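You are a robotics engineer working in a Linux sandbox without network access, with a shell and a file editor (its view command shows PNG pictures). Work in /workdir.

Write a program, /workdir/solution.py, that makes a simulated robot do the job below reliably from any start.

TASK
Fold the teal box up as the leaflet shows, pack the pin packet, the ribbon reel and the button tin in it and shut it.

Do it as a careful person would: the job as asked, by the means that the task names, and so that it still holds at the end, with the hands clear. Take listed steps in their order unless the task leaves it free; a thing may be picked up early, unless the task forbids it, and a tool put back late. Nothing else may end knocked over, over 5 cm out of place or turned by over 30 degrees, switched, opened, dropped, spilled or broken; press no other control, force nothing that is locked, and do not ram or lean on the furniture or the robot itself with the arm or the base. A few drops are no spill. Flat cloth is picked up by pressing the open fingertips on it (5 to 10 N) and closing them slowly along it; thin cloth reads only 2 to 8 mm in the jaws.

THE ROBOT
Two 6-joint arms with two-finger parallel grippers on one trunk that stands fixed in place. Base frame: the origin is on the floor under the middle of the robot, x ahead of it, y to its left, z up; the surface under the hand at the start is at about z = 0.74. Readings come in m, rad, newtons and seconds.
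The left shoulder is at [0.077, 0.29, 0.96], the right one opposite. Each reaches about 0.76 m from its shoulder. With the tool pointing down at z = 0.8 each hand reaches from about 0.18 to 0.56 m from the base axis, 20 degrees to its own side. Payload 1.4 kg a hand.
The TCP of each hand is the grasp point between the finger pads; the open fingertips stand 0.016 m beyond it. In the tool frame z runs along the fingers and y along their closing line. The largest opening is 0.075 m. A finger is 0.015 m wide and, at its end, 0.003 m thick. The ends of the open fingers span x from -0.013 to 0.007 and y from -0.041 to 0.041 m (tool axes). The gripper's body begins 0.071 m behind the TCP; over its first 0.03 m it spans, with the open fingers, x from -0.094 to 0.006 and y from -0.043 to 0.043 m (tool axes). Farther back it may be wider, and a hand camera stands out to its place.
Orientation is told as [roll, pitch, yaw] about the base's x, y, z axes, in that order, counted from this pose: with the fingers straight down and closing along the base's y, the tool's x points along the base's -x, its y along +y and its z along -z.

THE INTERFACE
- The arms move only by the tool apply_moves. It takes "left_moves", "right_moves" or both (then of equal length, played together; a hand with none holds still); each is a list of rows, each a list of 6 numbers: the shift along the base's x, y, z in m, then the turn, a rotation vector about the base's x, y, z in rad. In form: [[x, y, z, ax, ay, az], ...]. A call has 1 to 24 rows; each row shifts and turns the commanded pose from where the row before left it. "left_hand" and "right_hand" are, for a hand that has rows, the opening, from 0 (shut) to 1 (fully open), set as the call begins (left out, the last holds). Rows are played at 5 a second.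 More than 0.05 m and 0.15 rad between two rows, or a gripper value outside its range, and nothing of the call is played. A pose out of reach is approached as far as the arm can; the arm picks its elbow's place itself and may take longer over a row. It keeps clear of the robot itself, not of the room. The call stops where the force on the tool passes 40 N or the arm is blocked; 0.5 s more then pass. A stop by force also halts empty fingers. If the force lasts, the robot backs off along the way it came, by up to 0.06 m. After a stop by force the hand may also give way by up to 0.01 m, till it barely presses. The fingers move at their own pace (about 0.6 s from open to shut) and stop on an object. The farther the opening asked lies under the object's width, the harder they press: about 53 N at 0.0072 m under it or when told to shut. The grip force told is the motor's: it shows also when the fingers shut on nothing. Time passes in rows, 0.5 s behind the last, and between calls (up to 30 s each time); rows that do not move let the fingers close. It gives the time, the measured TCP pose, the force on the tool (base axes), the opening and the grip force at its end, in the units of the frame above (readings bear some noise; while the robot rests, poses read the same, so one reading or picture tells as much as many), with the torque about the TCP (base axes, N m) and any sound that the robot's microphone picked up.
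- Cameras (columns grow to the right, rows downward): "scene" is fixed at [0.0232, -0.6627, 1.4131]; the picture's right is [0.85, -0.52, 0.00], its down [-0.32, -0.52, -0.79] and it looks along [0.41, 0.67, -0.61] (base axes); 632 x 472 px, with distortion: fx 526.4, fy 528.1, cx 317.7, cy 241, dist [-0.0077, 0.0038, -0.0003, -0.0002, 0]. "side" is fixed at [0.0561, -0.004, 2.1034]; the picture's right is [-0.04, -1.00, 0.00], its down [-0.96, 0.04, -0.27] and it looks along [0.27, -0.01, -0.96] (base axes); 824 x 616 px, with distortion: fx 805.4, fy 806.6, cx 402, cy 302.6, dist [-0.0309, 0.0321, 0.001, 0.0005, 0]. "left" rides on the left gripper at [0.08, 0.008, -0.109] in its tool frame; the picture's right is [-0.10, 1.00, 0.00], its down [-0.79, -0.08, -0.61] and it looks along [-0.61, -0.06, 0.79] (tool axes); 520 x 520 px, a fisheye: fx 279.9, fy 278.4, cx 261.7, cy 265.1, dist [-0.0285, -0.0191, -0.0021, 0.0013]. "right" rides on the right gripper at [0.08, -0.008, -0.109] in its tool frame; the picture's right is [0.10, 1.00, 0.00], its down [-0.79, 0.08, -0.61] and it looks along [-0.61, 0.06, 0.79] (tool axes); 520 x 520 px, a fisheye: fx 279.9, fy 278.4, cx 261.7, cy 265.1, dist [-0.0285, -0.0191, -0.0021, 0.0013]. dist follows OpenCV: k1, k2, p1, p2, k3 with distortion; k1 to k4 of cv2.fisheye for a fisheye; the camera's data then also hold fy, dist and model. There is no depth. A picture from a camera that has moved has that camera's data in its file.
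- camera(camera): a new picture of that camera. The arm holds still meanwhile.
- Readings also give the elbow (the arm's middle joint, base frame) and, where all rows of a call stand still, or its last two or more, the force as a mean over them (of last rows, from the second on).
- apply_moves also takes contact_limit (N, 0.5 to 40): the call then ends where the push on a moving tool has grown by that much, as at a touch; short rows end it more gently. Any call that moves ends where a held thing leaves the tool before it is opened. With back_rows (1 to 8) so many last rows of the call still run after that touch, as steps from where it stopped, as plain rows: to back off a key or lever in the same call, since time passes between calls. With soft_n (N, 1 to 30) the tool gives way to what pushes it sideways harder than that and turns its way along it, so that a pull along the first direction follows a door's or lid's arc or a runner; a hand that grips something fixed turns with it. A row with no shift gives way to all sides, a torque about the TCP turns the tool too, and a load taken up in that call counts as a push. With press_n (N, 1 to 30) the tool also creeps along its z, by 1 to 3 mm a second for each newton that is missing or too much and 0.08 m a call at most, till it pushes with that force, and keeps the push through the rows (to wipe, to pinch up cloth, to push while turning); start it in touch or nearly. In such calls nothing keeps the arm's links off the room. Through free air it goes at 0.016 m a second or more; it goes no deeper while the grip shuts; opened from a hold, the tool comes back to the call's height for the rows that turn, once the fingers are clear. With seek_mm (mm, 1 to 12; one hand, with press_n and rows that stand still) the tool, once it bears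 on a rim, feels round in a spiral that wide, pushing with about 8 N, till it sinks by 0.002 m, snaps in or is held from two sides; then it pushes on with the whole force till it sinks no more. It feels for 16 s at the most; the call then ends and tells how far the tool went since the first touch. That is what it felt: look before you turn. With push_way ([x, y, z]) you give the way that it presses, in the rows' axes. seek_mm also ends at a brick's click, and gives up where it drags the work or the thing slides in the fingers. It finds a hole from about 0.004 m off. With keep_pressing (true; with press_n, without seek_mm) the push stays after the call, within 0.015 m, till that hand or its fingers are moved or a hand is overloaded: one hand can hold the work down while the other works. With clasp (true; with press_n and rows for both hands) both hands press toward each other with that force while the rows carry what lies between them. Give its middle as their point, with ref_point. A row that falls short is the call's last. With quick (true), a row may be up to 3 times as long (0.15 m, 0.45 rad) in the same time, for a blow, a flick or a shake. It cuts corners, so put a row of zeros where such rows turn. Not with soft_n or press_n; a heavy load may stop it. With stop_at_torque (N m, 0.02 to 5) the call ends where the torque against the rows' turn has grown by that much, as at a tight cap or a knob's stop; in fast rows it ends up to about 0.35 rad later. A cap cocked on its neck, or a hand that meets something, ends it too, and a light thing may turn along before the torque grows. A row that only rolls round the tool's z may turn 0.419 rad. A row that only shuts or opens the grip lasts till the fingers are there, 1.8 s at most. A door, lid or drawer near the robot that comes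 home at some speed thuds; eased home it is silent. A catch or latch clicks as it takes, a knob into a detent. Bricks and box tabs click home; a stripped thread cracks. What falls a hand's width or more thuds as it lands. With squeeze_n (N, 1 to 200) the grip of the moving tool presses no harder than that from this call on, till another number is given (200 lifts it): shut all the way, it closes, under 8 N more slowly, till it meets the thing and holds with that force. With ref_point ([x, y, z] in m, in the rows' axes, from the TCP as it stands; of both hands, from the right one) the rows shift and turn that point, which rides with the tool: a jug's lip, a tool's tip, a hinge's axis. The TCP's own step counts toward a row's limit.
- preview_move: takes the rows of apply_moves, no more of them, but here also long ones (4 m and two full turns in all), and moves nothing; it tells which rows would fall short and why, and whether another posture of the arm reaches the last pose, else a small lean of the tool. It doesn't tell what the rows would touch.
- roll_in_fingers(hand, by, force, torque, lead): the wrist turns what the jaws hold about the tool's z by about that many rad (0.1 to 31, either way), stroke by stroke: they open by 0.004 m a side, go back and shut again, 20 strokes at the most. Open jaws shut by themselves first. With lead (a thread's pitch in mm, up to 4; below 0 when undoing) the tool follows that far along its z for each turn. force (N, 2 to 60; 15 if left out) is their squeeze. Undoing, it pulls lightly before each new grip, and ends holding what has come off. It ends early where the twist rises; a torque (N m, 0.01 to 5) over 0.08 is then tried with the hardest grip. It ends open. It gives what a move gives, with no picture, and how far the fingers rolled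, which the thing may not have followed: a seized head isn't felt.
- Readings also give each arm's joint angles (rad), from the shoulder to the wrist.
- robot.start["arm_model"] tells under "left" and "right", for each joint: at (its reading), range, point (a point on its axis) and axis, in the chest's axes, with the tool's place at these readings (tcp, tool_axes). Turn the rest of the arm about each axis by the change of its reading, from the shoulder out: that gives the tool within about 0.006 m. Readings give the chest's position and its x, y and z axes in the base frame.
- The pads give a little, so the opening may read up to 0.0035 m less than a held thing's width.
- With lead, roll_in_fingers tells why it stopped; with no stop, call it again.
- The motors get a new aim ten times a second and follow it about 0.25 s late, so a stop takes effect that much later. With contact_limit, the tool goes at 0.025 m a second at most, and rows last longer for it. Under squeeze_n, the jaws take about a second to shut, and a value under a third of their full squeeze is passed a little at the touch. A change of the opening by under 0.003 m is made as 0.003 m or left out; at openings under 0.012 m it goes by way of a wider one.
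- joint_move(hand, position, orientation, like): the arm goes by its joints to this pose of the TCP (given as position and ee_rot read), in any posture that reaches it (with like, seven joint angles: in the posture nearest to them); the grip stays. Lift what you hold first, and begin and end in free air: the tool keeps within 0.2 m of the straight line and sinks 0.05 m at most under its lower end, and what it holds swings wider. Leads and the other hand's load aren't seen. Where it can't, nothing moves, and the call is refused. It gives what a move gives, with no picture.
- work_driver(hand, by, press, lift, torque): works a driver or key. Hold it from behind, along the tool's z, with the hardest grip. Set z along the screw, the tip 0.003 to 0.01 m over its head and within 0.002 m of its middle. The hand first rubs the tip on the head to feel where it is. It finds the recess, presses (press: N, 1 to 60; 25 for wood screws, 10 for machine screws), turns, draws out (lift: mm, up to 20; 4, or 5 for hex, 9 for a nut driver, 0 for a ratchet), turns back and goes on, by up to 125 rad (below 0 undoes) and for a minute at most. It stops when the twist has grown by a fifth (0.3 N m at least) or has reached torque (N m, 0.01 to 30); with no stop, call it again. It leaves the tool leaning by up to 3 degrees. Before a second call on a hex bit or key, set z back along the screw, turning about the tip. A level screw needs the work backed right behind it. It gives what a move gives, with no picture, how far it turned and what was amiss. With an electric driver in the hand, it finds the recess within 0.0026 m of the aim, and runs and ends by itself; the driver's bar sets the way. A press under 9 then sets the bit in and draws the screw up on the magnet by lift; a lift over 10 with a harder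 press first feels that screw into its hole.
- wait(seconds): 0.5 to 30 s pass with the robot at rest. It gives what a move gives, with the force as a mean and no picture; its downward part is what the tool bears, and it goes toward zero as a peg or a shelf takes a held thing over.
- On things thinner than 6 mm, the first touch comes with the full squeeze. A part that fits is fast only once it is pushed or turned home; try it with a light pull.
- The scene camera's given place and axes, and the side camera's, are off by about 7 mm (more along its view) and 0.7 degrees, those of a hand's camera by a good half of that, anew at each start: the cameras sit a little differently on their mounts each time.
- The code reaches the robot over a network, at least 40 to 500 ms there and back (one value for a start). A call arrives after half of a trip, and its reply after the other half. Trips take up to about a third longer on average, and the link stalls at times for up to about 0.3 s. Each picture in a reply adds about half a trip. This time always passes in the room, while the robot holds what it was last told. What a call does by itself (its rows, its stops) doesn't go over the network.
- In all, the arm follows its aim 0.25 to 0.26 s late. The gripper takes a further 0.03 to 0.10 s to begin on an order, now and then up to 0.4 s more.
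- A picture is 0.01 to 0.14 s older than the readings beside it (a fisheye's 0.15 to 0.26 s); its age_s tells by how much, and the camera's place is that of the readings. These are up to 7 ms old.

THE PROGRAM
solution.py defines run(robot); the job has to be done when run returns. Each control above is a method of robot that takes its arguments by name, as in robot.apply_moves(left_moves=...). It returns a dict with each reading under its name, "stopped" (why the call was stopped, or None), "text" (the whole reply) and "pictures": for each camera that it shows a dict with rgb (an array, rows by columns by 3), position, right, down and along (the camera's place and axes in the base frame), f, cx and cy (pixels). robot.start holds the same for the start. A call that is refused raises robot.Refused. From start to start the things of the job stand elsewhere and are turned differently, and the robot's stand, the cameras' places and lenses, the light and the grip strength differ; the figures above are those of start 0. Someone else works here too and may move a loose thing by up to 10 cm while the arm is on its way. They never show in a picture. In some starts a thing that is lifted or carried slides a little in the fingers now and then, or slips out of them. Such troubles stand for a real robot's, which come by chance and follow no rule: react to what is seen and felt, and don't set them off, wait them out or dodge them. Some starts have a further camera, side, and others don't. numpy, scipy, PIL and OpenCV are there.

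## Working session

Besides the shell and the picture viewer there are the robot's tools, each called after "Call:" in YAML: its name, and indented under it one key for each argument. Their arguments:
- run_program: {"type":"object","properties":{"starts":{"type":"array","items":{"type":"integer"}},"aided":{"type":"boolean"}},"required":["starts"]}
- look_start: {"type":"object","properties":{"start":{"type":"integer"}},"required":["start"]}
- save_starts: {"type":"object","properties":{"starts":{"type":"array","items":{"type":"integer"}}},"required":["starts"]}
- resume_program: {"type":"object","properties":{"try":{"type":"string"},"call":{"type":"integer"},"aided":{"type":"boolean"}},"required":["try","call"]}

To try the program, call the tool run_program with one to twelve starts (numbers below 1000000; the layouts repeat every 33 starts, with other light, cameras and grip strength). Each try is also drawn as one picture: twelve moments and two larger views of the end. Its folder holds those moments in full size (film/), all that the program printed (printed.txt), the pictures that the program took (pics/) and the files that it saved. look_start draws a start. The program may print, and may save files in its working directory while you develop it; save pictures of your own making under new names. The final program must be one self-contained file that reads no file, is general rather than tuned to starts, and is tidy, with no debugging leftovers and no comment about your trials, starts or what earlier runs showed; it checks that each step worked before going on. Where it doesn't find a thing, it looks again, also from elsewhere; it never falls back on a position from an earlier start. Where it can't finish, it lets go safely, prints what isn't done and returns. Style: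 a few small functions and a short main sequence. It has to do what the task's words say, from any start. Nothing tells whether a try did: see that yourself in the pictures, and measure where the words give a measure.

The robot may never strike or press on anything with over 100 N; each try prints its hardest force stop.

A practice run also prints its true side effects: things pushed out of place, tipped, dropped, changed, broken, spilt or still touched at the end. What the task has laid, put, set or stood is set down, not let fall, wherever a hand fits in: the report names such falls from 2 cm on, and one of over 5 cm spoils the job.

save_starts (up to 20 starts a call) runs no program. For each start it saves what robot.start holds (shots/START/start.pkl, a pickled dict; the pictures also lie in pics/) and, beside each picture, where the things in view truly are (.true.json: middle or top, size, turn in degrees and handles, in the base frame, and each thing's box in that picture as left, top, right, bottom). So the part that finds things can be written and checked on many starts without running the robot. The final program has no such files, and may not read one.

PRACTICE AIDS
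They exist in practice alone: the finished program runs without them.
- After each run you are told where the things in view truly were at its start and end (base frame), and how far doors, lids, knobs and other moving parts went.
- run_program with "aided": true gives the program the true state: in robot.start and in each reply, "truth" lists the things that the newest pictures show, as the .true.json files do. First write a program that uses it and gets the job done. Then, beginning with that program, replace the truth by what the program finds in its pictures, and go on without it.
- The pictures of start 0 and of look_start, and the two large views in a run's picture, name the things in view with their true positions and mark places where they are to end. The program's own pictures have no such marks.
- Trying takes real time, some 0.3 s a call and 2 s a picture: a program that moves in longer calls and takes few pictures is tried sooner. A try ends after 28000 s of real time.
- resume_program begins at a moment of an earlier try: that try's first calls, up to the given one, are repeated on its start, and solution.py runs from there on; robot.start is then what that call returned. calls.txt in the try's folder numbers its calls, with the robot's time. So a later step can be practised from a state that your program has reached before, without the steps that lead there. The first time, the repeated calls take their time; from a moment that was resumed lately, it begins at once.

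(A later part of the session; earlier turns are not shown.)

```bash
cd /workdir; cat src/a_base.py src/b_arm.py
```

```text
import re
from itertools import product, takewhile

import cv2
import numpy as np
from scipy.linalg import block_diag
from scipy.ndimage import map_coordinates
from scipy.optimize import least_squares
from scipy.spatial.transform import Rotation

# Lengths are in mm, hinge angles in degrees, joint angles in rad, poses are 4 x 4 matrices.
HANDS = ("left", "right")
TABLE, TABLE_FAR = 740.0, 780.0
X, Y, Z = np.eye(3)
DOWN = np.diag([-1.0, 1.0, -1.0])


class Trouble(Exception):
    """A step that could not be done."""


# ---------------------------------------------------------------- geometry

def turn(vector):
    return cv2.Rodrigues(np.asarray(vector, float))[0]


def turn_of(rotation):
    return Rotation.from_matrix(rotation).as_rotvec()


def spin(axis, degrees):
    return turn(np.asarray(axis, float) * np.radians(degrees))


def pose(position=(0, 0, 0), rotation=np.eye(3)):
    out = np.eye(4)
    out[:3, :3], out[:3, 3] = rotation, position
    return out


def about(point, rotation):
    return pose(point - rotation @ point, rotation)


def inverse(frame):
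    return pose(-frame[:3, :3].T @ frame[:3, 3], frame[:3, :3].T)


def carry(frame, points):
    return np.asarray(points, float) @ frame[:3, :3].T + frame[:3, 3]


def unit(vector):
    return np.asarray(vector, float) / np.maximum(np.linalg.norm(vector, axis=-1, keepdims=True), 1e-9)


def between(a, b, share):
    return pose(a[:3, 3] + share * (b[:3, 3] - a[:3, 3]),
                turn(share * turn_of(b[:3, :3] @ a[:3, :3].T)) @ a[:3, :3])


def step_between(a, b):
    return np.r_[b[:3, 3] - a[:3, 3], turn_of(b[:3, :3] @ a[:3, :3].T)]


def nudged(frame, step):
    return pose(frame[:3, 3] + step[:3], turn(step[3:]) @ frame[:3, :3])


def distance(a, b):
    """How far apart two poses are, in mm; a turn counts as it moves a point 150 mm out."""
    step = step_between(a, b)
    return max(np.linalg.norm(step[:3]), 150 * np.linalg.norm(step[3:]))


def raised(tool, height):
    return pose(height * Z) @ tool


def drawn_back(tool, length):
    return tool @ pose(-length * Z)


def sin(degrees):
    return np.sin(np.radians(degrees))


def cos(degrees):
    return np.cos(np.radians(degrees))


def heading(vector):
    return np.degrees(np.arctan2(vector[1], vector[0]))

# ---------------------------------------------------------------- arms

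LIMITS = np.array([[-2.5, -1.536, 0.035, -1.536, -1.536, -2.059], [2.5, 2.059, 3.054, 1.536, 1.536, 2.059]])
AXES = np.array([Z, Y, Y, Y, X, Z])
LINKS = np.array([(20, 0, 0), (0, 0, 264), (-60, 0, 245), (0, 0, 74), (0, 0, 0), (44, 0, 166.3)])
STIFFNESS = 1000 * np.array([80.0, 80, 80, 10, 10, 10])   # N mm / rad
FRICTION = np.array([7.0, 21, 16, 15, 16, 15]) / 1000     # rad that a joint trails its command
OPEN = 75.0
TIP = np.array([0, 0, 16.0])
# Balls (x, y, z, radius) round a hand, in its tool frame.
HAND_BALLS = np.array([(x, y, -78, 27) for x in (-18, -70) for y in (-38, 0, 38)] + [
    (-44, 0, -125, 40), (-44, 0, -170, 42), (35, 0, -118, 22), (80, 0, -118, 28), (-24, 0, -40, 30), (-8, 0, -12, 15)])
FINGER_BALLS = np.array([(x, y, z, radius) for y in (-40, 40) for x, z, radius in ((-3, 7, 9), (-7, -12, 14), (-16, -38, 19))])


def pushing(tool, force, at=TIP, torque=(0, 0, 0)):
    """A stop of a route where the tool's point at pushes with a force."""
    return tool, np.r_[force, np.cross(tool[:3, :3] @ at, force) + torque]


def split(stop):
    return stop if isinstance(stop, tuple) else (stop, np.zeros(6))


def clearance(these, those):
    return (np.linalg.norm(these[:, None, :3] - those[:, :3], axis=-1) - these[:, 3:] - those[:, 3]).min()


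def hand_at(point, along, closing, at=TIP):
    """The tool pose that has its point at there, with the fingers along one way and closing along another."""
    z = unit(along)
    y = unit(closing - z * (z @ closing))
    rotation = np.c_[np.cross(y, z), y, z]
    return pose(point - rotation @ at, rotation)


class Arm:
    """Kinematics of one arm, with what is known of its friction and of its reading's error."""

    def __init__(self, name, start):
        self.name = name
        self.base = 1000 * np.array(start["chest position"]) + (60, 300 if name == "left" else -300, 0)
        self.error, self.mount, self.holds = np.zeros(6), None, False
        self.cargo = np.zeros((0, 3))       # the lower corners of a held thing, in the tool frame
        self.read(start)
        self.begin_at(self.joints)

    def begin_at(self, joints):
        self.aim, self.sent, self.command = joints.copy(), joints.copy(), self.forward(joints)
        self.way, self.load, self.trail = np.zeros(6), np.zeros(6), np.array([FRICTION, -FRICTION])
        self.adrift = False

    def read(self, reply):
        rotation = Rotation.from_euler("xyz", reply[self.name + "_ee_rot"]).as_matrix() @ DOWN
        self.joints = self.solve(pose(1000 * np.array(reply[self.name + "_position"]), rotation))[0]
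        self.gap = 1000 * reply[self.name + "_finger_gap"]
        self.force = np.array(reply[self.name + "_wrist_force"])

    def chain(self, joints):
        """The point and the axis of each joint, and the tool's pose."""
        points, axes, rotation = [self.base], [], np.eye(3)
        for axis, link, angle in zip(AXES, LINKS, joints):
            axes.append(rotation @ axis)
            rotation = rotation @ turn(axis * angle)
            points.append(points[-1] + rotation @ link)
        return np.array(points[:-1]), np.array(axes), pose(points[-1], rotation)

    def forward(self, joints):
        return self.chain(joints)[2]

    def solve(self, tool):
        """Joint angles for a tool pose, and how far (rad) they keep from their limits."""
        x, y, z = carry(tool, -LINKS[5]) - self.base
        swivel = np.arctan2(y, x)
        wrist = turn(-swivel * Z) @ tool[:3, :3]
        pitch = np.arctan2(wrist[0, 2], wrist[2, 2]) % (2 * np.pi)
        out, up = np.hypot(x, y) - LINKS[0, 0] - LINKS[3, 2] * np.sin(pitch), z - LINKS[3, 2] * np.cos(pitch)
        upper, fore = np.linalg.norm(LINKS[1:3], axis=1)
        stretch = (out ** 2 + up ** 2 - upper ** 2 - fore ** 2) / (2 * upper * fore)
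        bend = np.arccos(np.clip(stretch, -1, 1))
        shoulder = np.arctan2(out, up) - np.arctan2(fore * np.sin(bend), upper + fore * np.cos(bend))
        elbow = bend - np.arctan2(LINKS[2, 0], LINKS[2, 2])
        joints = np.array([swivel, shoulder, elbow, pitch - shoulder - elbow,
                           -np.arcsin(np.clip(wrist[1, 2], -1, 1)), np.arctan2(wrist[1, 0], wrist[1, 1])])
        return joints, min((joints - LIMITS[0]).min(), (LIMITS[1] - joints).min(), 2 * (0.98 - stretch))

    def in_reach(self, tool):
        """A pose in free air, drawn in toward the arm's base if it lies too far out."""
        toward = unit((self.base - tool[:3, 3]) * (X + Y))
        return next((near for length in range(0, 100, 8) if self.solve(near := pose(length * toward) @ tool)[1] > 0), tool)

    def balls(self, joints, hand=HAND_BALLS):
        points, _, tool = self.chain(joints)
        return np.r_[np.c_[carry(tool, hand[:, :3]), hand[:, 3]], np.c_[np.linspace(points[2], points[3], 6), [42] * 6]]

    def lowest(self, tool):
        """The height of the open fingertips, or of what they hold."""
        return carry(tool, np.r_[TIP + np.outer((-0.5, 0.5), OPEN * Y), self.cargo])[:, 2].min()

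    def off_stand(self, balls):
        """How far some balls keep from the robot's stand."""
        x, y, z = (balls[:, :3] - self.base).T
        stand = np.linalg.norm(np.maximum([x - 115, np.abs(balls[:, 1]) - 435, z + 48], 0), axis=0)
        column = np.hypot(np.hypot(x, y), np.maximum(z - 80, 0)) - 65
        return (np.minimum(stand, column) - balls[:, 3]).min() - 8

    def kept_off(self, tool):
        """A pose in free air, pushed ahead if it lies too near the stand."""
        aheads = (pose(length * X) @ tool for length in range(0, 70, 7))
        return next((ahead for ahead in aheads if self.off_stand(self.balls(self.solve(ahead)[0])) > 0), tool)

    def room(self, stops, obstacles):
        """How far (rad, or their like) a route keeps from the joints' ends, the robot's stand and some balls."""
        least = np.inf
        for stop in stops:
            joints, room = self.solve(split(stop)[0])
            balls = self.balls(joints)
            least = min(least, room, self.off_stand(balls) / 150, clearance(balls, obstacles) / 150)
        return least

    def where(self):
        return self.forward(self.joints + self.error)

    def goal(self):
        return self.forward(self.aim + self.error)

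    def bending(self, tool, load):
        """How far the joints give under a load, and the share of it that the robot lets the command lead by."""
        points, axes, _ = self.chain(self.solve(tool)[0])
        levers = np.cross(axes, tool[:3, 3] - points)
        bend = (levers @ load[:3] + axes @ load[3:]) / STIFFNESS
        return bend, 1 / max(1, np.linalg.norm(bend @ axes) / 0.29, np.linalg.norm(bend @ levers) / 112)

    def missing_force(self):
        """The force at the fingertips that would bring them from where they are to their goal."""
        points, axes, tool = self.chain(self.joints + self.error)
        levers = np.cross(axes, carry(tool, TIP) - points)
        return np.linalg.solve(levers.T @ (levers / STIFFNESS[:, None]), carry(self.goal(), TIP) - carry(tool, TIP))

    def row(self, target, load):
        """The row that brings the tool to a true pose, where it exerts load (force, torque about the TCP)."""
        aim = self.solve(target)[0] - self.error
        self.way = np.clip(self.way + (aim - self.aim) / 0.001, -1, 1)
        self.aim, self.load = aim, load
        lead = np.where(self.way > 0, self.trail[0], self.trail[1]) * np.abs(self.way)
        bend, share = self.bending(target, load)
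        self.sent = np.clip(aim + lead + share * bend, LIMITS[0] + 0.01, LIMITS[1] - 0.01)
        command = self.forward(self.sent)
        step, self.command = step_between(self.command, command), command
        return step * [0.001, 0.001, 0.001, 1, 1, 1]

    def learn_friction(self, before):
        moved = self.joints - before
        for side, ran in enumerate([(moved > 0.004) & (self.way > 0.99), (moved < -0.004) & (self.way < -0.99)]):
            change = np.clip(self.sent - self.joints - self.trail[side], -0.008, 0.008)
            self.trail[side] += 0.4 * change * ran

    def line(self, stops, speed=15.0):
        """Rows along straight lines through stops, each a pose or a (pose, load); speed is in mm a row."""
        here, load, path = self.goal(), self.load, []
        for stop in stops:
            target, push = split(stop)
            count = 1 + int(max(distance(here, target), 3 * np.linalg.norm((push - load)[:3])) / speed)
            path += [(between(here, target, k / count), load + (push - load) * k / count)
                     for k in range(1, count + 1)]
            here, load = target, push
        return path

    def swing(self, start, target):
        """Poses through free air that turn each joint evenly, keep off the stand and never sink under the lower end."""
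        first, last = self.solve(start)[0], self.solve(target)[0]
        floor = min(self.lowest(start), self.lowest(target))
        count = 2 + int(max(np.abs(last - first).max() / 0.13, np.linalg.norm((target - start)[:3, 3]) / 40))
        tools = [self.kept_off(self.forward(joints)) for joints in np.linspace(first, last, count)[1:-1]] + [target]
        highs = [raised(tool, max(0, floor - self.lowest(tool))) for tool in tools]
        return [high if self.solve(high)[1] > 0 else tool for tool, high in zip(tools, highs)]

    def flight(self, target, over, obstacles):
        """Poses from over the hand to over a target, with the fingertips so high at least, and clear of some balls."""
        def room(tool):
            return clearance(self.balls(self.solve(tool)[0], np.r_[HAND_BALLS, FINGER_BALLS]), obstacles)

        options = []
        for height in TABLE + over + np.arange(0, 190, 25):
            start, end = (self.in_reach(raised(tool, max(0, height - self.lowest(tool)))) for tool in (self.goal(), target))
            tools = [start] + self.swing(start, end)
            if not options or min(self.solve(tool)[1] for tool in tools) > 0:
                options.append((min(10, *map(room, tools)), tools))
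        return max(options, key=lambda option: option[0])[1]


class Rig:
    """Both arms and their cameras."""

    def __init__(self, robot):
        self.robot, self.reply, self.clicks = robot, robot.start, 0
        self.arms = {name: Arm(name, robot.start) for name in HANDS}

    def take_in(self, reply):
        self.reply, self.clicks = reply, self.clicks + ("click" in reply["text"])
        for arm in self.arms.values():
            arm.read(reply)

    def play(self, hand, path, gap=None, rest=0, free=False, slips=3, **options):
        """Run a list of (pose, load), one a row; free tells that the hand touches nothing on the way.

        Card that slides between the fingers stops a call; unless the hand is to hold it, the move goes on.
        """
        arm, rows = self.arms[hand], []
        if min(arm.solve(tool)[1] for tool, _ in path) < -0.03:
            raise Trouble(f"a pose is out of the {hand} hand's reach")
        for tool, load in path:
            step = arm.row(tool, load)
            parts = 1 + int(max(np.linalg.norm(step[:3]) / 0.048, np.linalg.norm(step[3:]) / 0.145))
            rows += [(step / parts).tolist()] * parts
        rows += [[0.0] * 6] * rest
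        if gap is not None:
            options[hand + "_hand"], arm.holds = float(np.clip(gap / OPEN, 0, 1)), False
        before = arm.joints
        for first in range(0, len(rows), 24):
            self.take_in(self.robot.apply_moves(**{hand + "_moves": rows[first:first + 24]}, **options))
            short = re.findall(r"short by ([\d.]+) m", self.reply["text"])
            arm.adrift |= bool(short)
            if why := self.reply["stopped"] or any(float(length) > 0.004 for length in short) and "out of reach":
                self.take_stop(hand)
                if arm.holds or not slips or "left the tool" not in why:
                    raise Trouble(f"a move was cut short: {why}")
                left = path[np.argmin([distance(arm.where(), tool) for tool, _ in path]):]
                return self.play(hand, arm.line(left[:1], 8) + left[1:], gap, rest, slips=slips - 1, **options)
        if free:
            arm.learn_friction(before)

    def take_stop(self, hand):
        """A stop ends the push of both hands; one that was holding the box down does so again."""
        arm, other = self.arms[hand], self.arms[HANDS[hand == "left"]]
        arm.begin_at(arm.joints)
        arm.adrift, load = True, other.load
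        if self.reply["stopped"]:
            other.begin_at(other.joints)
            other.adrift = True
            if load.any():
                self.move(other.name, (other.goal(), load), rest=1)

    def move(self, hand, *stops, speed=15.0, **options):
        self.play(hand, self.arms[hand].line(stops, speed), **options)

    def insist(self, hand, way, most=9.0):
        """Go through (stop, gap) against a load that is not well known: what one falls short by is added at the next."""
        arm, extra = self.arms[hand], np.zeros(3)
        for stop, gap in way:
            tool, load = split(stop)
            self.move(hand, (tool, load + pushing(tool, extra)[1]), gap=gap, speed=8, rest=1)
            extra += 0.5 * arm.missing_force()
            extra *= most / max(most, np.linalg.norm(extra))

    def grip(self, hand, gap, squeeze=200, rest=0):
        """Work the fingers where the hand is, and tell how far they stay apart."""
        arm = self.arms[hand]
        self.play(hand, [(arm.goal(), arm.load)], gap, rest, squeeze_n=squeeze)
        arm.holds = gap == 0
        return arm.gap

    def wait(self, seconds):
        self.take_in(self.robot.wait(seconds=seconds))

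    def settle(self, hand, within=2.0):
        """Creep in free air till the readings agree with the goal."""
        arm = self.arms[hand]
        target = arm.goal()
        if arm.adrift:
            self.realign(hand)
        for _ in range(3):
            if distance(arm.where(), target) < within:
                return
            short, arm.aim = arm.sent - arm.joints, arm.joints.copy()
            for side, stuck in enumerate([short > arm.trail[0], short < arm.trail[1]]):
                arm.trail[side] += np.clip(short - arm.trail[side], -0.008, 0.008) * stuck
            self.move(hand, target, speed=6, rest=1, free=True)

    def realign(self, hand):
        """After a stop the robot's command is not known exactly: set it anew."""
        arm = self.arms[hand]
        tool = arm.forward(arm.aim)
        angles = Rotation.from_matrix(tool[:3, :3] @ DOWN).as_euler("xyz")
        try:
            reply = self.robot.joint_move(hand=hand, position=(tool[:3, 3] / 1000).tolist(), orientation=angles.tolist())
        except self.robot.Refused:
            return
        self.take_in(reply)
        arm.begin_at(arm.aim)
```

```bash
cd /workdir; cat src/c_cam.py src/d_box.py src/g_job.py
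```

```text
# ---------------------------------------------------------------- cameras

class View:
    """A hand camera's picture; card is 1 on the teal box, 0 on the robot's dark parts and -1 elsewhere."""

    def __init__(self, picture):
        self.lens, self.rgb = picture, np.asarray(picture["rgb"])
        self.colour = cv2.GaussianBlur(self.rgb.astype(np.float32), (0, 0), 0.6)
        grey = np.median(self.colour[455:500, 225:295], axis=(0, 1))   # the gripper's body
        self.colour *= grey.mean() / grey
        red, green, blue = np.moveaxis(self.colour, -1, 0)
        self.teal = (green + blue - 2 * red) / (red + green + blue + 30)
        dull = (np.abs(self.teal - 0.01) < 0.12) & (self.colour.max(-1) < 1.9 * grey.mean() + 10)
        square = np.ones((5, 5), np.uint8)
        self.blind = cv2.dilate(cv2.morphologyEx(dull.astype(np.uint8), cv2.MORPH_OPEN, square), square)
        self.card = np.where(self.teal > 0.14, 1, self.blind - 1.0).astype(np.float32)

    def project(self, points, camera):
        """Pixels of points, for a camera's pose (x right, y down, z along the view)."""
        lens, k = self.lens, self.lens["dist"]
        x, y, z = np.moveaxis(carry(inverse(camera), points), -1, 0)
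        radius = np.maximum(np.hypot(x, y), 1e-9)
        angle = np.arctan2(radius, z)
        scale = angle * np.polyval([k[3], k[2], k[1], k[0], 1], np.minimum(angle ** 2, 2.5)) / radius
        return np.stack([lens["f"] * x * scale + lens["cx"], lens["fy"] * y * scale + lens["cy"]], -1)

    def across(self, points, tangents, camera):
        """Pixels of points on an edge, and the edge's normals in the picture."""
        pixels = self.project(points, camera)
        along = unit(self.project(points + 0.5 * tangents, camera) - pixels)
        return pixels, np.c_[along[:, 1], -along[:, 0]]

    def sample(self, image, pixels):
        if image.ndim == 3:
            return np.stack([self.sample(image[..., k], pixels) for k in range(3)], -1)
        return map_coordinates(image, [pixels[..., 1], pixels[..., 0]], order=1)


def peaks(strength, offsets):
    """Place and height of the highest peak in each row."""
    best, rows = np.clip(strength.argmax(1), 1, strength.shape[1] - 2), np.arange(len(strength))
    a, b, c = (strength[rows, best + k] for k in (-1, 0, 1))
    shift = np.clip(0.5 * (a - c) / np.minimum(a - 2 * b + c, -1e-3), -1, 1)
    return offsets[best] + shift * (offsets[1] - offsets[0]), b


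def finger_edges():
    """Points and tangents of the open fingers' outline as the hand's camera sees it, in the tool frame."""
    lines = [[(6, 40.3, 15), (6, 44.7, -10)], [(6, 46.4, -15), (6, 60.8, -50)], [(6, 37.9, 15.5), (6, 39.5, 15.5)],
             [(-6.5, 37.5, 14), (-18.7, 37.5, 0)], [(-18.7, 37.5, 0), (-34.8, 37.5, -25)]]
    points, tangents = [], []
    for a, b in np.concatenate([lines, np.array(lines) * [1, -1, 1]]):
        count = 3 + int(np.linalg.norm(b - a) / 2.5)
        points += list(np.linspace(a, b, count))
        tangents += [unit(b - a)] * count
    return np.array(points), np.array(tangents)


def find_mount(view, name):
    """The pose of a hand's camera in its tool frame, from the open fingers in its picture."""
    s = 1 if name == "right" else -1
    axes = np.array([[0.0975 * s, 0.9952, 0], [-0.787, 0.0771 * s, -0.6121], [-0.6092, 0.0596 * s, 0.7908]]).T
    built, shift = pose([80, -8 * s, -109], turn(turn_of(axes))), np.zeros(6)
    points, tangents = finger_edges()
    for reach in (14, 10, 7, 5, 3, 2, 2):
        pixels, normals = view.across(points, tangents, nudged(built, shift))
        offsets = np.arange(-reach - 0.5, reach + 0.6, 0.5)
        colours = view.sample(view.colour, pixels[:, None] + normals[:, None] * offsets[:, None])
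        change = colours[:, 2:] - colours[:, :-2]
        offset, height = peaks(np.linalg.norm(change - 0.7 * change.mean(-1, keepdims=True), axis=-1), offsets[1:-1])
        found, normals = pixels + normals * offset[:, None], normals * (height > 4)[:, None]
        fit = least_squares(lambda x: np.r_[((view.project(points, nudged(built, x)) - found) * normals).sum(1),
                                            x[:3] / 4, x[3:] / 0.005],
                            shift, loss="soft_l1", f_scale=0.5, x_scale=[1, 1, 1, 0.01, 0.01, 0.01])
        shift = fit.x
    return nudged(built, shift), np.mean(np.minimum(np.abs(fit.fun[:-6]), 2) + (height <= 4))


# ---------------------------------------------------------------- the box

# The box's frame: the origin is under the middle of its bottom, y runs toward the lid, z up.
CARD = 2.7
MIDDLE = np.array([0, 65.0, 0])


def both_ways(half):
    return half + [(-x, y) for x, y in reversed(half)]


def blank_panels():
    """For each panel of the flat blank: its parent, a point of its crease, the way away from it, its outline."""
    panels = {
        "bottom": (None, (0, 0), (0, 1), both_ways([(81.5, -76.6), (81.5, 76.6)])),
        "front": ("bottom", (0, -76.6), (0, -1), both_ways([(82.6, -119.7), (82.6, -76.6)])),
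        "rim": ("front", (0, -119.7), (0, -1), both_ways([(78.6, -126.4), (78.8, -119.7)])),
        "inner": ("rim", (0, -126.4), (0, -1), both_ways([(27, -166.3), (29, -169), (61, -169), (63, -166.3),
                                                          (75.7, -166.3), (78.6, -126.4)])),
        "back": ("bottom", (0, 76.6), (0, 1), both_ways([(81.5, 76.6), (81.5, 119.7)])),
        "lid": ("back", (0, 119.7), (0, 1), both_ways([(77.1, 119.7), (77.1, 262.7)])),
        "flap": ("lid", (0, 262.7), (0, 1), both_ways([(72.7, 262.7), (60.5, 298.5)])),
    }
    for side, s in (("left", -1), ("right", 1)):
        for name, parent, (x, y), (dx, dy), outline in [
            ("side", "bottom", (81.5, 0), (1, 0), [(81.5, -73.2), (124.6, -73.2), (124.6, 73.2), (81.5, 73.2)]),
            ("front ear", side + " side", (103.5, -73.2), (0, -1),
             [(84.7, -73.2), (84.7, -127.3), (112, -127.3), (122.6, -107), (122.6, -73.2)]),
            ("back ear", side + " side", (103.5, 73.2), (0, 1),
             [(84.7, 73.2), (122.6, 73.2), (122.6, 104), (112.5, 124.5), (84.7, 124.5)]),
            ("wing", "lid", (77.1, 191.2), (1, 0),
             [(77.1, 126), (86.5, 130), (97, 140), (104, 150), (112, 166.5), (112, 244), (77.1, 257.5)]),
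        ]:
            panels[f"{side} {name}"] = (parent, (s * x, y), (s * dx, dy), [(s * u, v) for u, v in outline[::s]])
    return panels


PANELS = blank_panels()
HINGES = list(PANELS)[1:]
SIDES, WINGS = ("left side", "right side"), ("left wing", "right wing")
ROLLED, RAISED = ("front", "rim", "inner"), ("back", "lid", "flap")
LOCKED, SHUT = dict(zip(ROLLED, (89.4, 80.5, 98.5))), dict(zip(RAISED, (88, 92, 87)))


def crease(name):
    """A panel's own frame in the flat blank: x along its crease, y away from it, z to its inner face."""
    _, point, away, _ = PANELS[name]
    away = np.r_[away, 0.0]
    return pose(np.r_[point, CARD / 2], np.c_[np.cross(away, Z), away, Z])


CREASES = {name: crease(name) for name in PANELS}
JOINTS = {name: inverse(CREASES[PANELS[name][0]]) @ CREASES[name] for name in HINGES}
OUTLINES = {name: carry(inverse(CREASES[name]), np.c_[panel[3], [CARD / 2] * len(panel[3])])[:, :2]
            for name, panel in PANELS.items()}


class Box:
    """Where the box is believed to be, and how far each crease is folded."""

    def __init__(self, place, angles=None):
        self.place = np.array(place, float)
        self.angles = dict(angles or dict.fromkeys(HINGES, 0.0))

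    def frame(self):
        return pose([self.place[0], self.place[1], TABLE], spin(Z, self.place[2]))

    def bent(self, angles):
        return Box(self.place, {**self.angles, **angles})

    def moved(self, place):
        return Box(place, self.angles)

    def holds(self, point):
        x, y, _ = carry(inverse(self.frame()), point)
        return abs(x) < 80 and abs(y) < 72

    def panels(self):
        frames = {"bottom": self.frame() @ CREASES["bottom"]}
        for name in HINGES:
            frames[name] = frames[PANELS[name][0]] @ JOINTS[name] @ pose(rotation=spin(X, self.angles[name]))
        return frames

    def hinge(self, name):
        """The frame that a panel has when its own crease is flat."""
        return self.bent({name: 0.0}).panels()[name]


def centred(box, middle, yaw):
    """The box turned to yaw, with the middle of its blank at a point."""
    return box.moved(np.r_[(middle[:2] - (spin(Z, yaw) @ MIDDLE)[:2]), yaw])


def lineage(name):
    return [name] + lineage(PANELS[name][0]) if name else []


# ---------------------------------------------------------------- keeping track

BIAS = np.array([0.012, 0.012, 0.012, 0.05, 0.05, 0.05])         # rad that a joint's reading may be off throughout
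PLAY = np.array([0.003, 0.005, 0.005, 0.012, 0.012, 0.012])      # and what a posture may add to that
# Places to look from: the fingertips' x, y and height, and the hand's lean and twist.
LOOKOUTS = {"left": [(300, 220, 240, 15, 0), (340, 90, 240, 22, 35), (570, 40, 190, 35, 0), (580, 240, 190, 35, 0),
                     (260, 330, 240, 10, -35), (400, 180, 240, 35, 0)],
            "right": [(290, -200, 240, 15, 0), (330, -360, 240, 15, 50), (300, -60, 240, 15, -35), (400, -260, 240, 35, 0),
                      (570, -90, 190, 35, 0)]}
PARKS = {"left": pose([250, 420, 960], DOWN), "right": pose([250, -420, 960], DOWN)}


def leaning(point, toward, lean, at=TIP, twist=0.0):
    """A hand that leans toward a side with its camera under it, and is then twisted about the vertical."""
    toward = unit(toward * (X + Y))
    tool = hand_at(point, -sin(lean) * toward - cos(lean) * Z, np.cross(toward, Z), at)
    return about(np.asarray(point, float), spin(Z, twist)) @ tool


class Job(Rig):
    """The rig with what it has seen: the box, the goods and the errors of its own readings."""

    def __init__(self, robot):
        super().__init__(robot)
        self.box, self.unsure, self.tray = Box((420, -150, -90)), (), None
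        self.loose, self.boxed = {}, {}      # where the goods were seen, and where in the box
        self.bias, self.doubt = np.zeros(12), np.diag(np.r_[BIAS, BIAS, 30, 30, 10] ** 2)
        self.station = None      # where the box is to be worked on, and the spot by which it is held down there
        self.cramped = False     # whether a hand has found no room since the box was last put there
        self.seen_from, self.picture, self.mount_miss = None, None, dict.fromkeys(HANDS, np.inf)

    @property
    def goods(self):
        return {**self.loose, **{name: self.box.frame() @ place for name, place in self.boxed.items()}}

    def found(self, name, place):
        self.loose[name], self.boxed[name] = place, inverse(self.box.frame()) @ place
        if not self.box.holds(place[:3, 3]):
            del self.boxed[name]

    def take_in(self, reply):
        super().take_in(reply)
        self.seen_from = None

    def shoot(self, hand):
        """Take a picture; while the fingers are open it also tells how the camera is mounted."""
        arm, self.picture = self.arms[hand], View(self.robot.camera(camera=hand)["pictures"][hand])
        if self.mount_miss[hand] > 0.3 and arm.gap > OPEN - 1:
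            mount, miss = find_mount(self.picture, hand)
            if miss < self.mount_miss[hand]:
                arm.mount, self.mount_miss[hand] = mount, miss
        return self.picture

    def look(self, hand, reach=120, turns=40):
        """Look at the box with a hand's camera and tell whether it was made out."""
        arm, view = self.arms[hand], self.shoot(hand)
        own = np.arange(6) + 6 * HANDS.index(hand)
        bias, spread = self.bias[own], np.sqrt(np.diag(self.doubt)[own] + PLAY ** 2)

        def camera_at(error):
            return arm.forward(arm.joints + error) @ arm.mount

        score, *sight = see_box(self.box, view, camera_at, bias, spread, self.unsure)
        if score < 0.75:
            box = search_box(self.box, view, camera_at(bias), reach, np.arange(-turns, turns + 1, 4))
            box = search_box(box, view, camera_at(bias), 30, np.arange(-6, 7, 2))
            better, *other = see_box(box, view, camera_at, bias, spread, self.unsure)
            if better > max(score + 0.1, 0.55):
                score, sight, self.box = better, other, box
        self.score = score
        if score < 0.5:
            return False
        arm.error = self.absorb(own, *sight)
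        self.unsure, self.seen_from = (), hand
        return True

    def absorb(self, own, angles, angle_spreads, stiffness, pull):
        """Weigh a sight against what was known, for a box that lay still, shifted a little or was moved."""
        mean = np.r_[self.bias, self.box.place, np.zeros(6), angles]
        unit_rows = np.eye(len(mean))
        to_state = np.r_[unit_rows[own] + unit_rows[15:21], unit_rows[12:15], unit_rows[21:]]
        stiffness, pull = to_state.T @ stiffness @ to_state, to_state.T @ (pull - stiffness @ to_state @ mean)
        trials = []
        for shift in (1, 7, 40):
            prior = block_diag(self.doubt + np.diag(np.r_[[0] * 12, shift, shift, shift / 2.5] ** 2),
                               np.diag(np.r_[PLAY, angle_spreads] ** 2))
            gain = unit_rows + stiffness @ prior
            doubt = prior @ np.linalg.inv(gain)
            trials.append((pull @ doubt @ pull - np.linalg.slogdet(gain)[1], doubt))
        doubt = max(trials, key=lambda trial: trial[0])[1]
        mean = mean + doubt @ pull
        self.bias, self.doubt, self.box = mean[:12], doubt[:15, :15], box_of(to_state @ mean)
        self.box.place[2] = (self.box.place[2] + 290) % 360 - 290
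        return (to_state @ mean)[:6]

    def travel(self, hand, target, over=65, **options):
        """Go through free air to a pose, with the fingertips at least so high over the table on the way."""
        arm = self.arms[hand]
        target = arm.in_reach(target)
        if distance(arm.goal(), target) > 35:
            skin = skin_points(self.box)
            skin[:, 3] = 0.09 * (skin[:, 2] - TABLE)
            start, *tools = arm.flight(target, over, skin)
            if distance(arm.goal(), start) > 8:
                self.move(hand, start, speed=25)
            if arm.adrift:
                self.realign(hand)
            self.play(hand, [split(tool) for tool in tools], rest=1, free=True, **options)
        if distance(arm.goal(), target) > 0.1:
            self.move(hand, target, rest=1, free=True, **options)
        self.settle(hand)

    def lookout(self, hand, index):
        x, y, height, lean, twist = LOOKOUTS[hand][index]
        point = np.array([x, y, TABLE + height])
        self.travel(hand, leaning(point, self.arms[hand].base - point, lean, twist=twist), gap=OPEN, squeeze_n=200)

    def find_box(self, hand):
        """Look for the box from high up, from one place after another."""
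        for index in range(len(LOOKOUTS[hand])):
            self.lookout(hand, index)
            if self.look(hand, reach=240, turns=180):
                return
        raise Trouble("the box is not to be seen")

    def see(self, hand):
        if not self.look(hand):
            self.find_box(hand)

    def hover(self, hand, target, **options):
        """Go to a pose over the box and look; if the box is not where it was, the step has to be planned anew."""
        before = self.box.frame()
        if self.seen_from != hand or distance(self.arms[hand].goal(), target) > 30:
            self.travel(hand, target, **options)
            self.see(hand)
        if distance(before, self.box.frame()) > 25 or distance(self.arms[hand].goal(), target) > 45:
            raise Trouble("the box has moved")

    def room(self, hand, stops):
        other = self.arms[HANDS[hand == "left"]]
        return self.arms[hand].room(stops, other.balls(other.joints + other.error) + [0, 0, 0, 12])

    def choose(self, hand, options, route):
        """The first of some options whose route has ample room, else the one with the most."""
        arm = self.arms[hand]

        def merit(index):
            stops = route(*options[index])
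            twist = abs(arm.solve(split(stops[0])[0])[0][5] - arm.joints[5])
            return min(self.room(hand, stops), 0.2) - 0.1 * index / len(options) - 0.02 * twist

        best = options[max(range(len(options)), key=merit)]
        if self.room(hand, route(*best)) < -0.02:
            self.cramped = True
            raise Trouble(f"the {hand} hand has no room for a step")
        return best

    def let_go(self, hand):
        """Stop pushing, open the fingers and draw the hand away; over the box's floor it goes straight up."""
        arm = self.arms[hand]
        here = arm.where()
        away = raised(here, 25) if hand == "left" or self.boxed and arm.lowest(here) < TABLE + 40 else drawn_back(here, 25)
        for stop in (here, away, raised(away, 45)):
            try:
                self.move(hand, arm.in_reach(stop), gap=OPEN, squeeze_n=200, speed=25)
            except Trouble:
                continue

    def park(self, hand):
        arm = self.arms[hand]
        if arm.load.any():
            self.let_go(hand)
        if distance(arm.goal(), PARKS[hand]) > 30:
            self.travel(hand, PARKS[hand], gap=OPEN)

    def repeat(self, step, done, tries, hand="right"):
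        """Do a step till it is seen to be done, and tell whether it is."""
        for _ in range(tries):
            if done():
                return True
            try:
                step()
            except Trouble as trouble:
                self.note(trouble)
                if self.seen_from != hand:
                    self.let_go(hand)
            if self.seen_from != hand:
                self.see(hand)
        return done()

    def note(self, trouble):
        print("trying again:", trouble)
```

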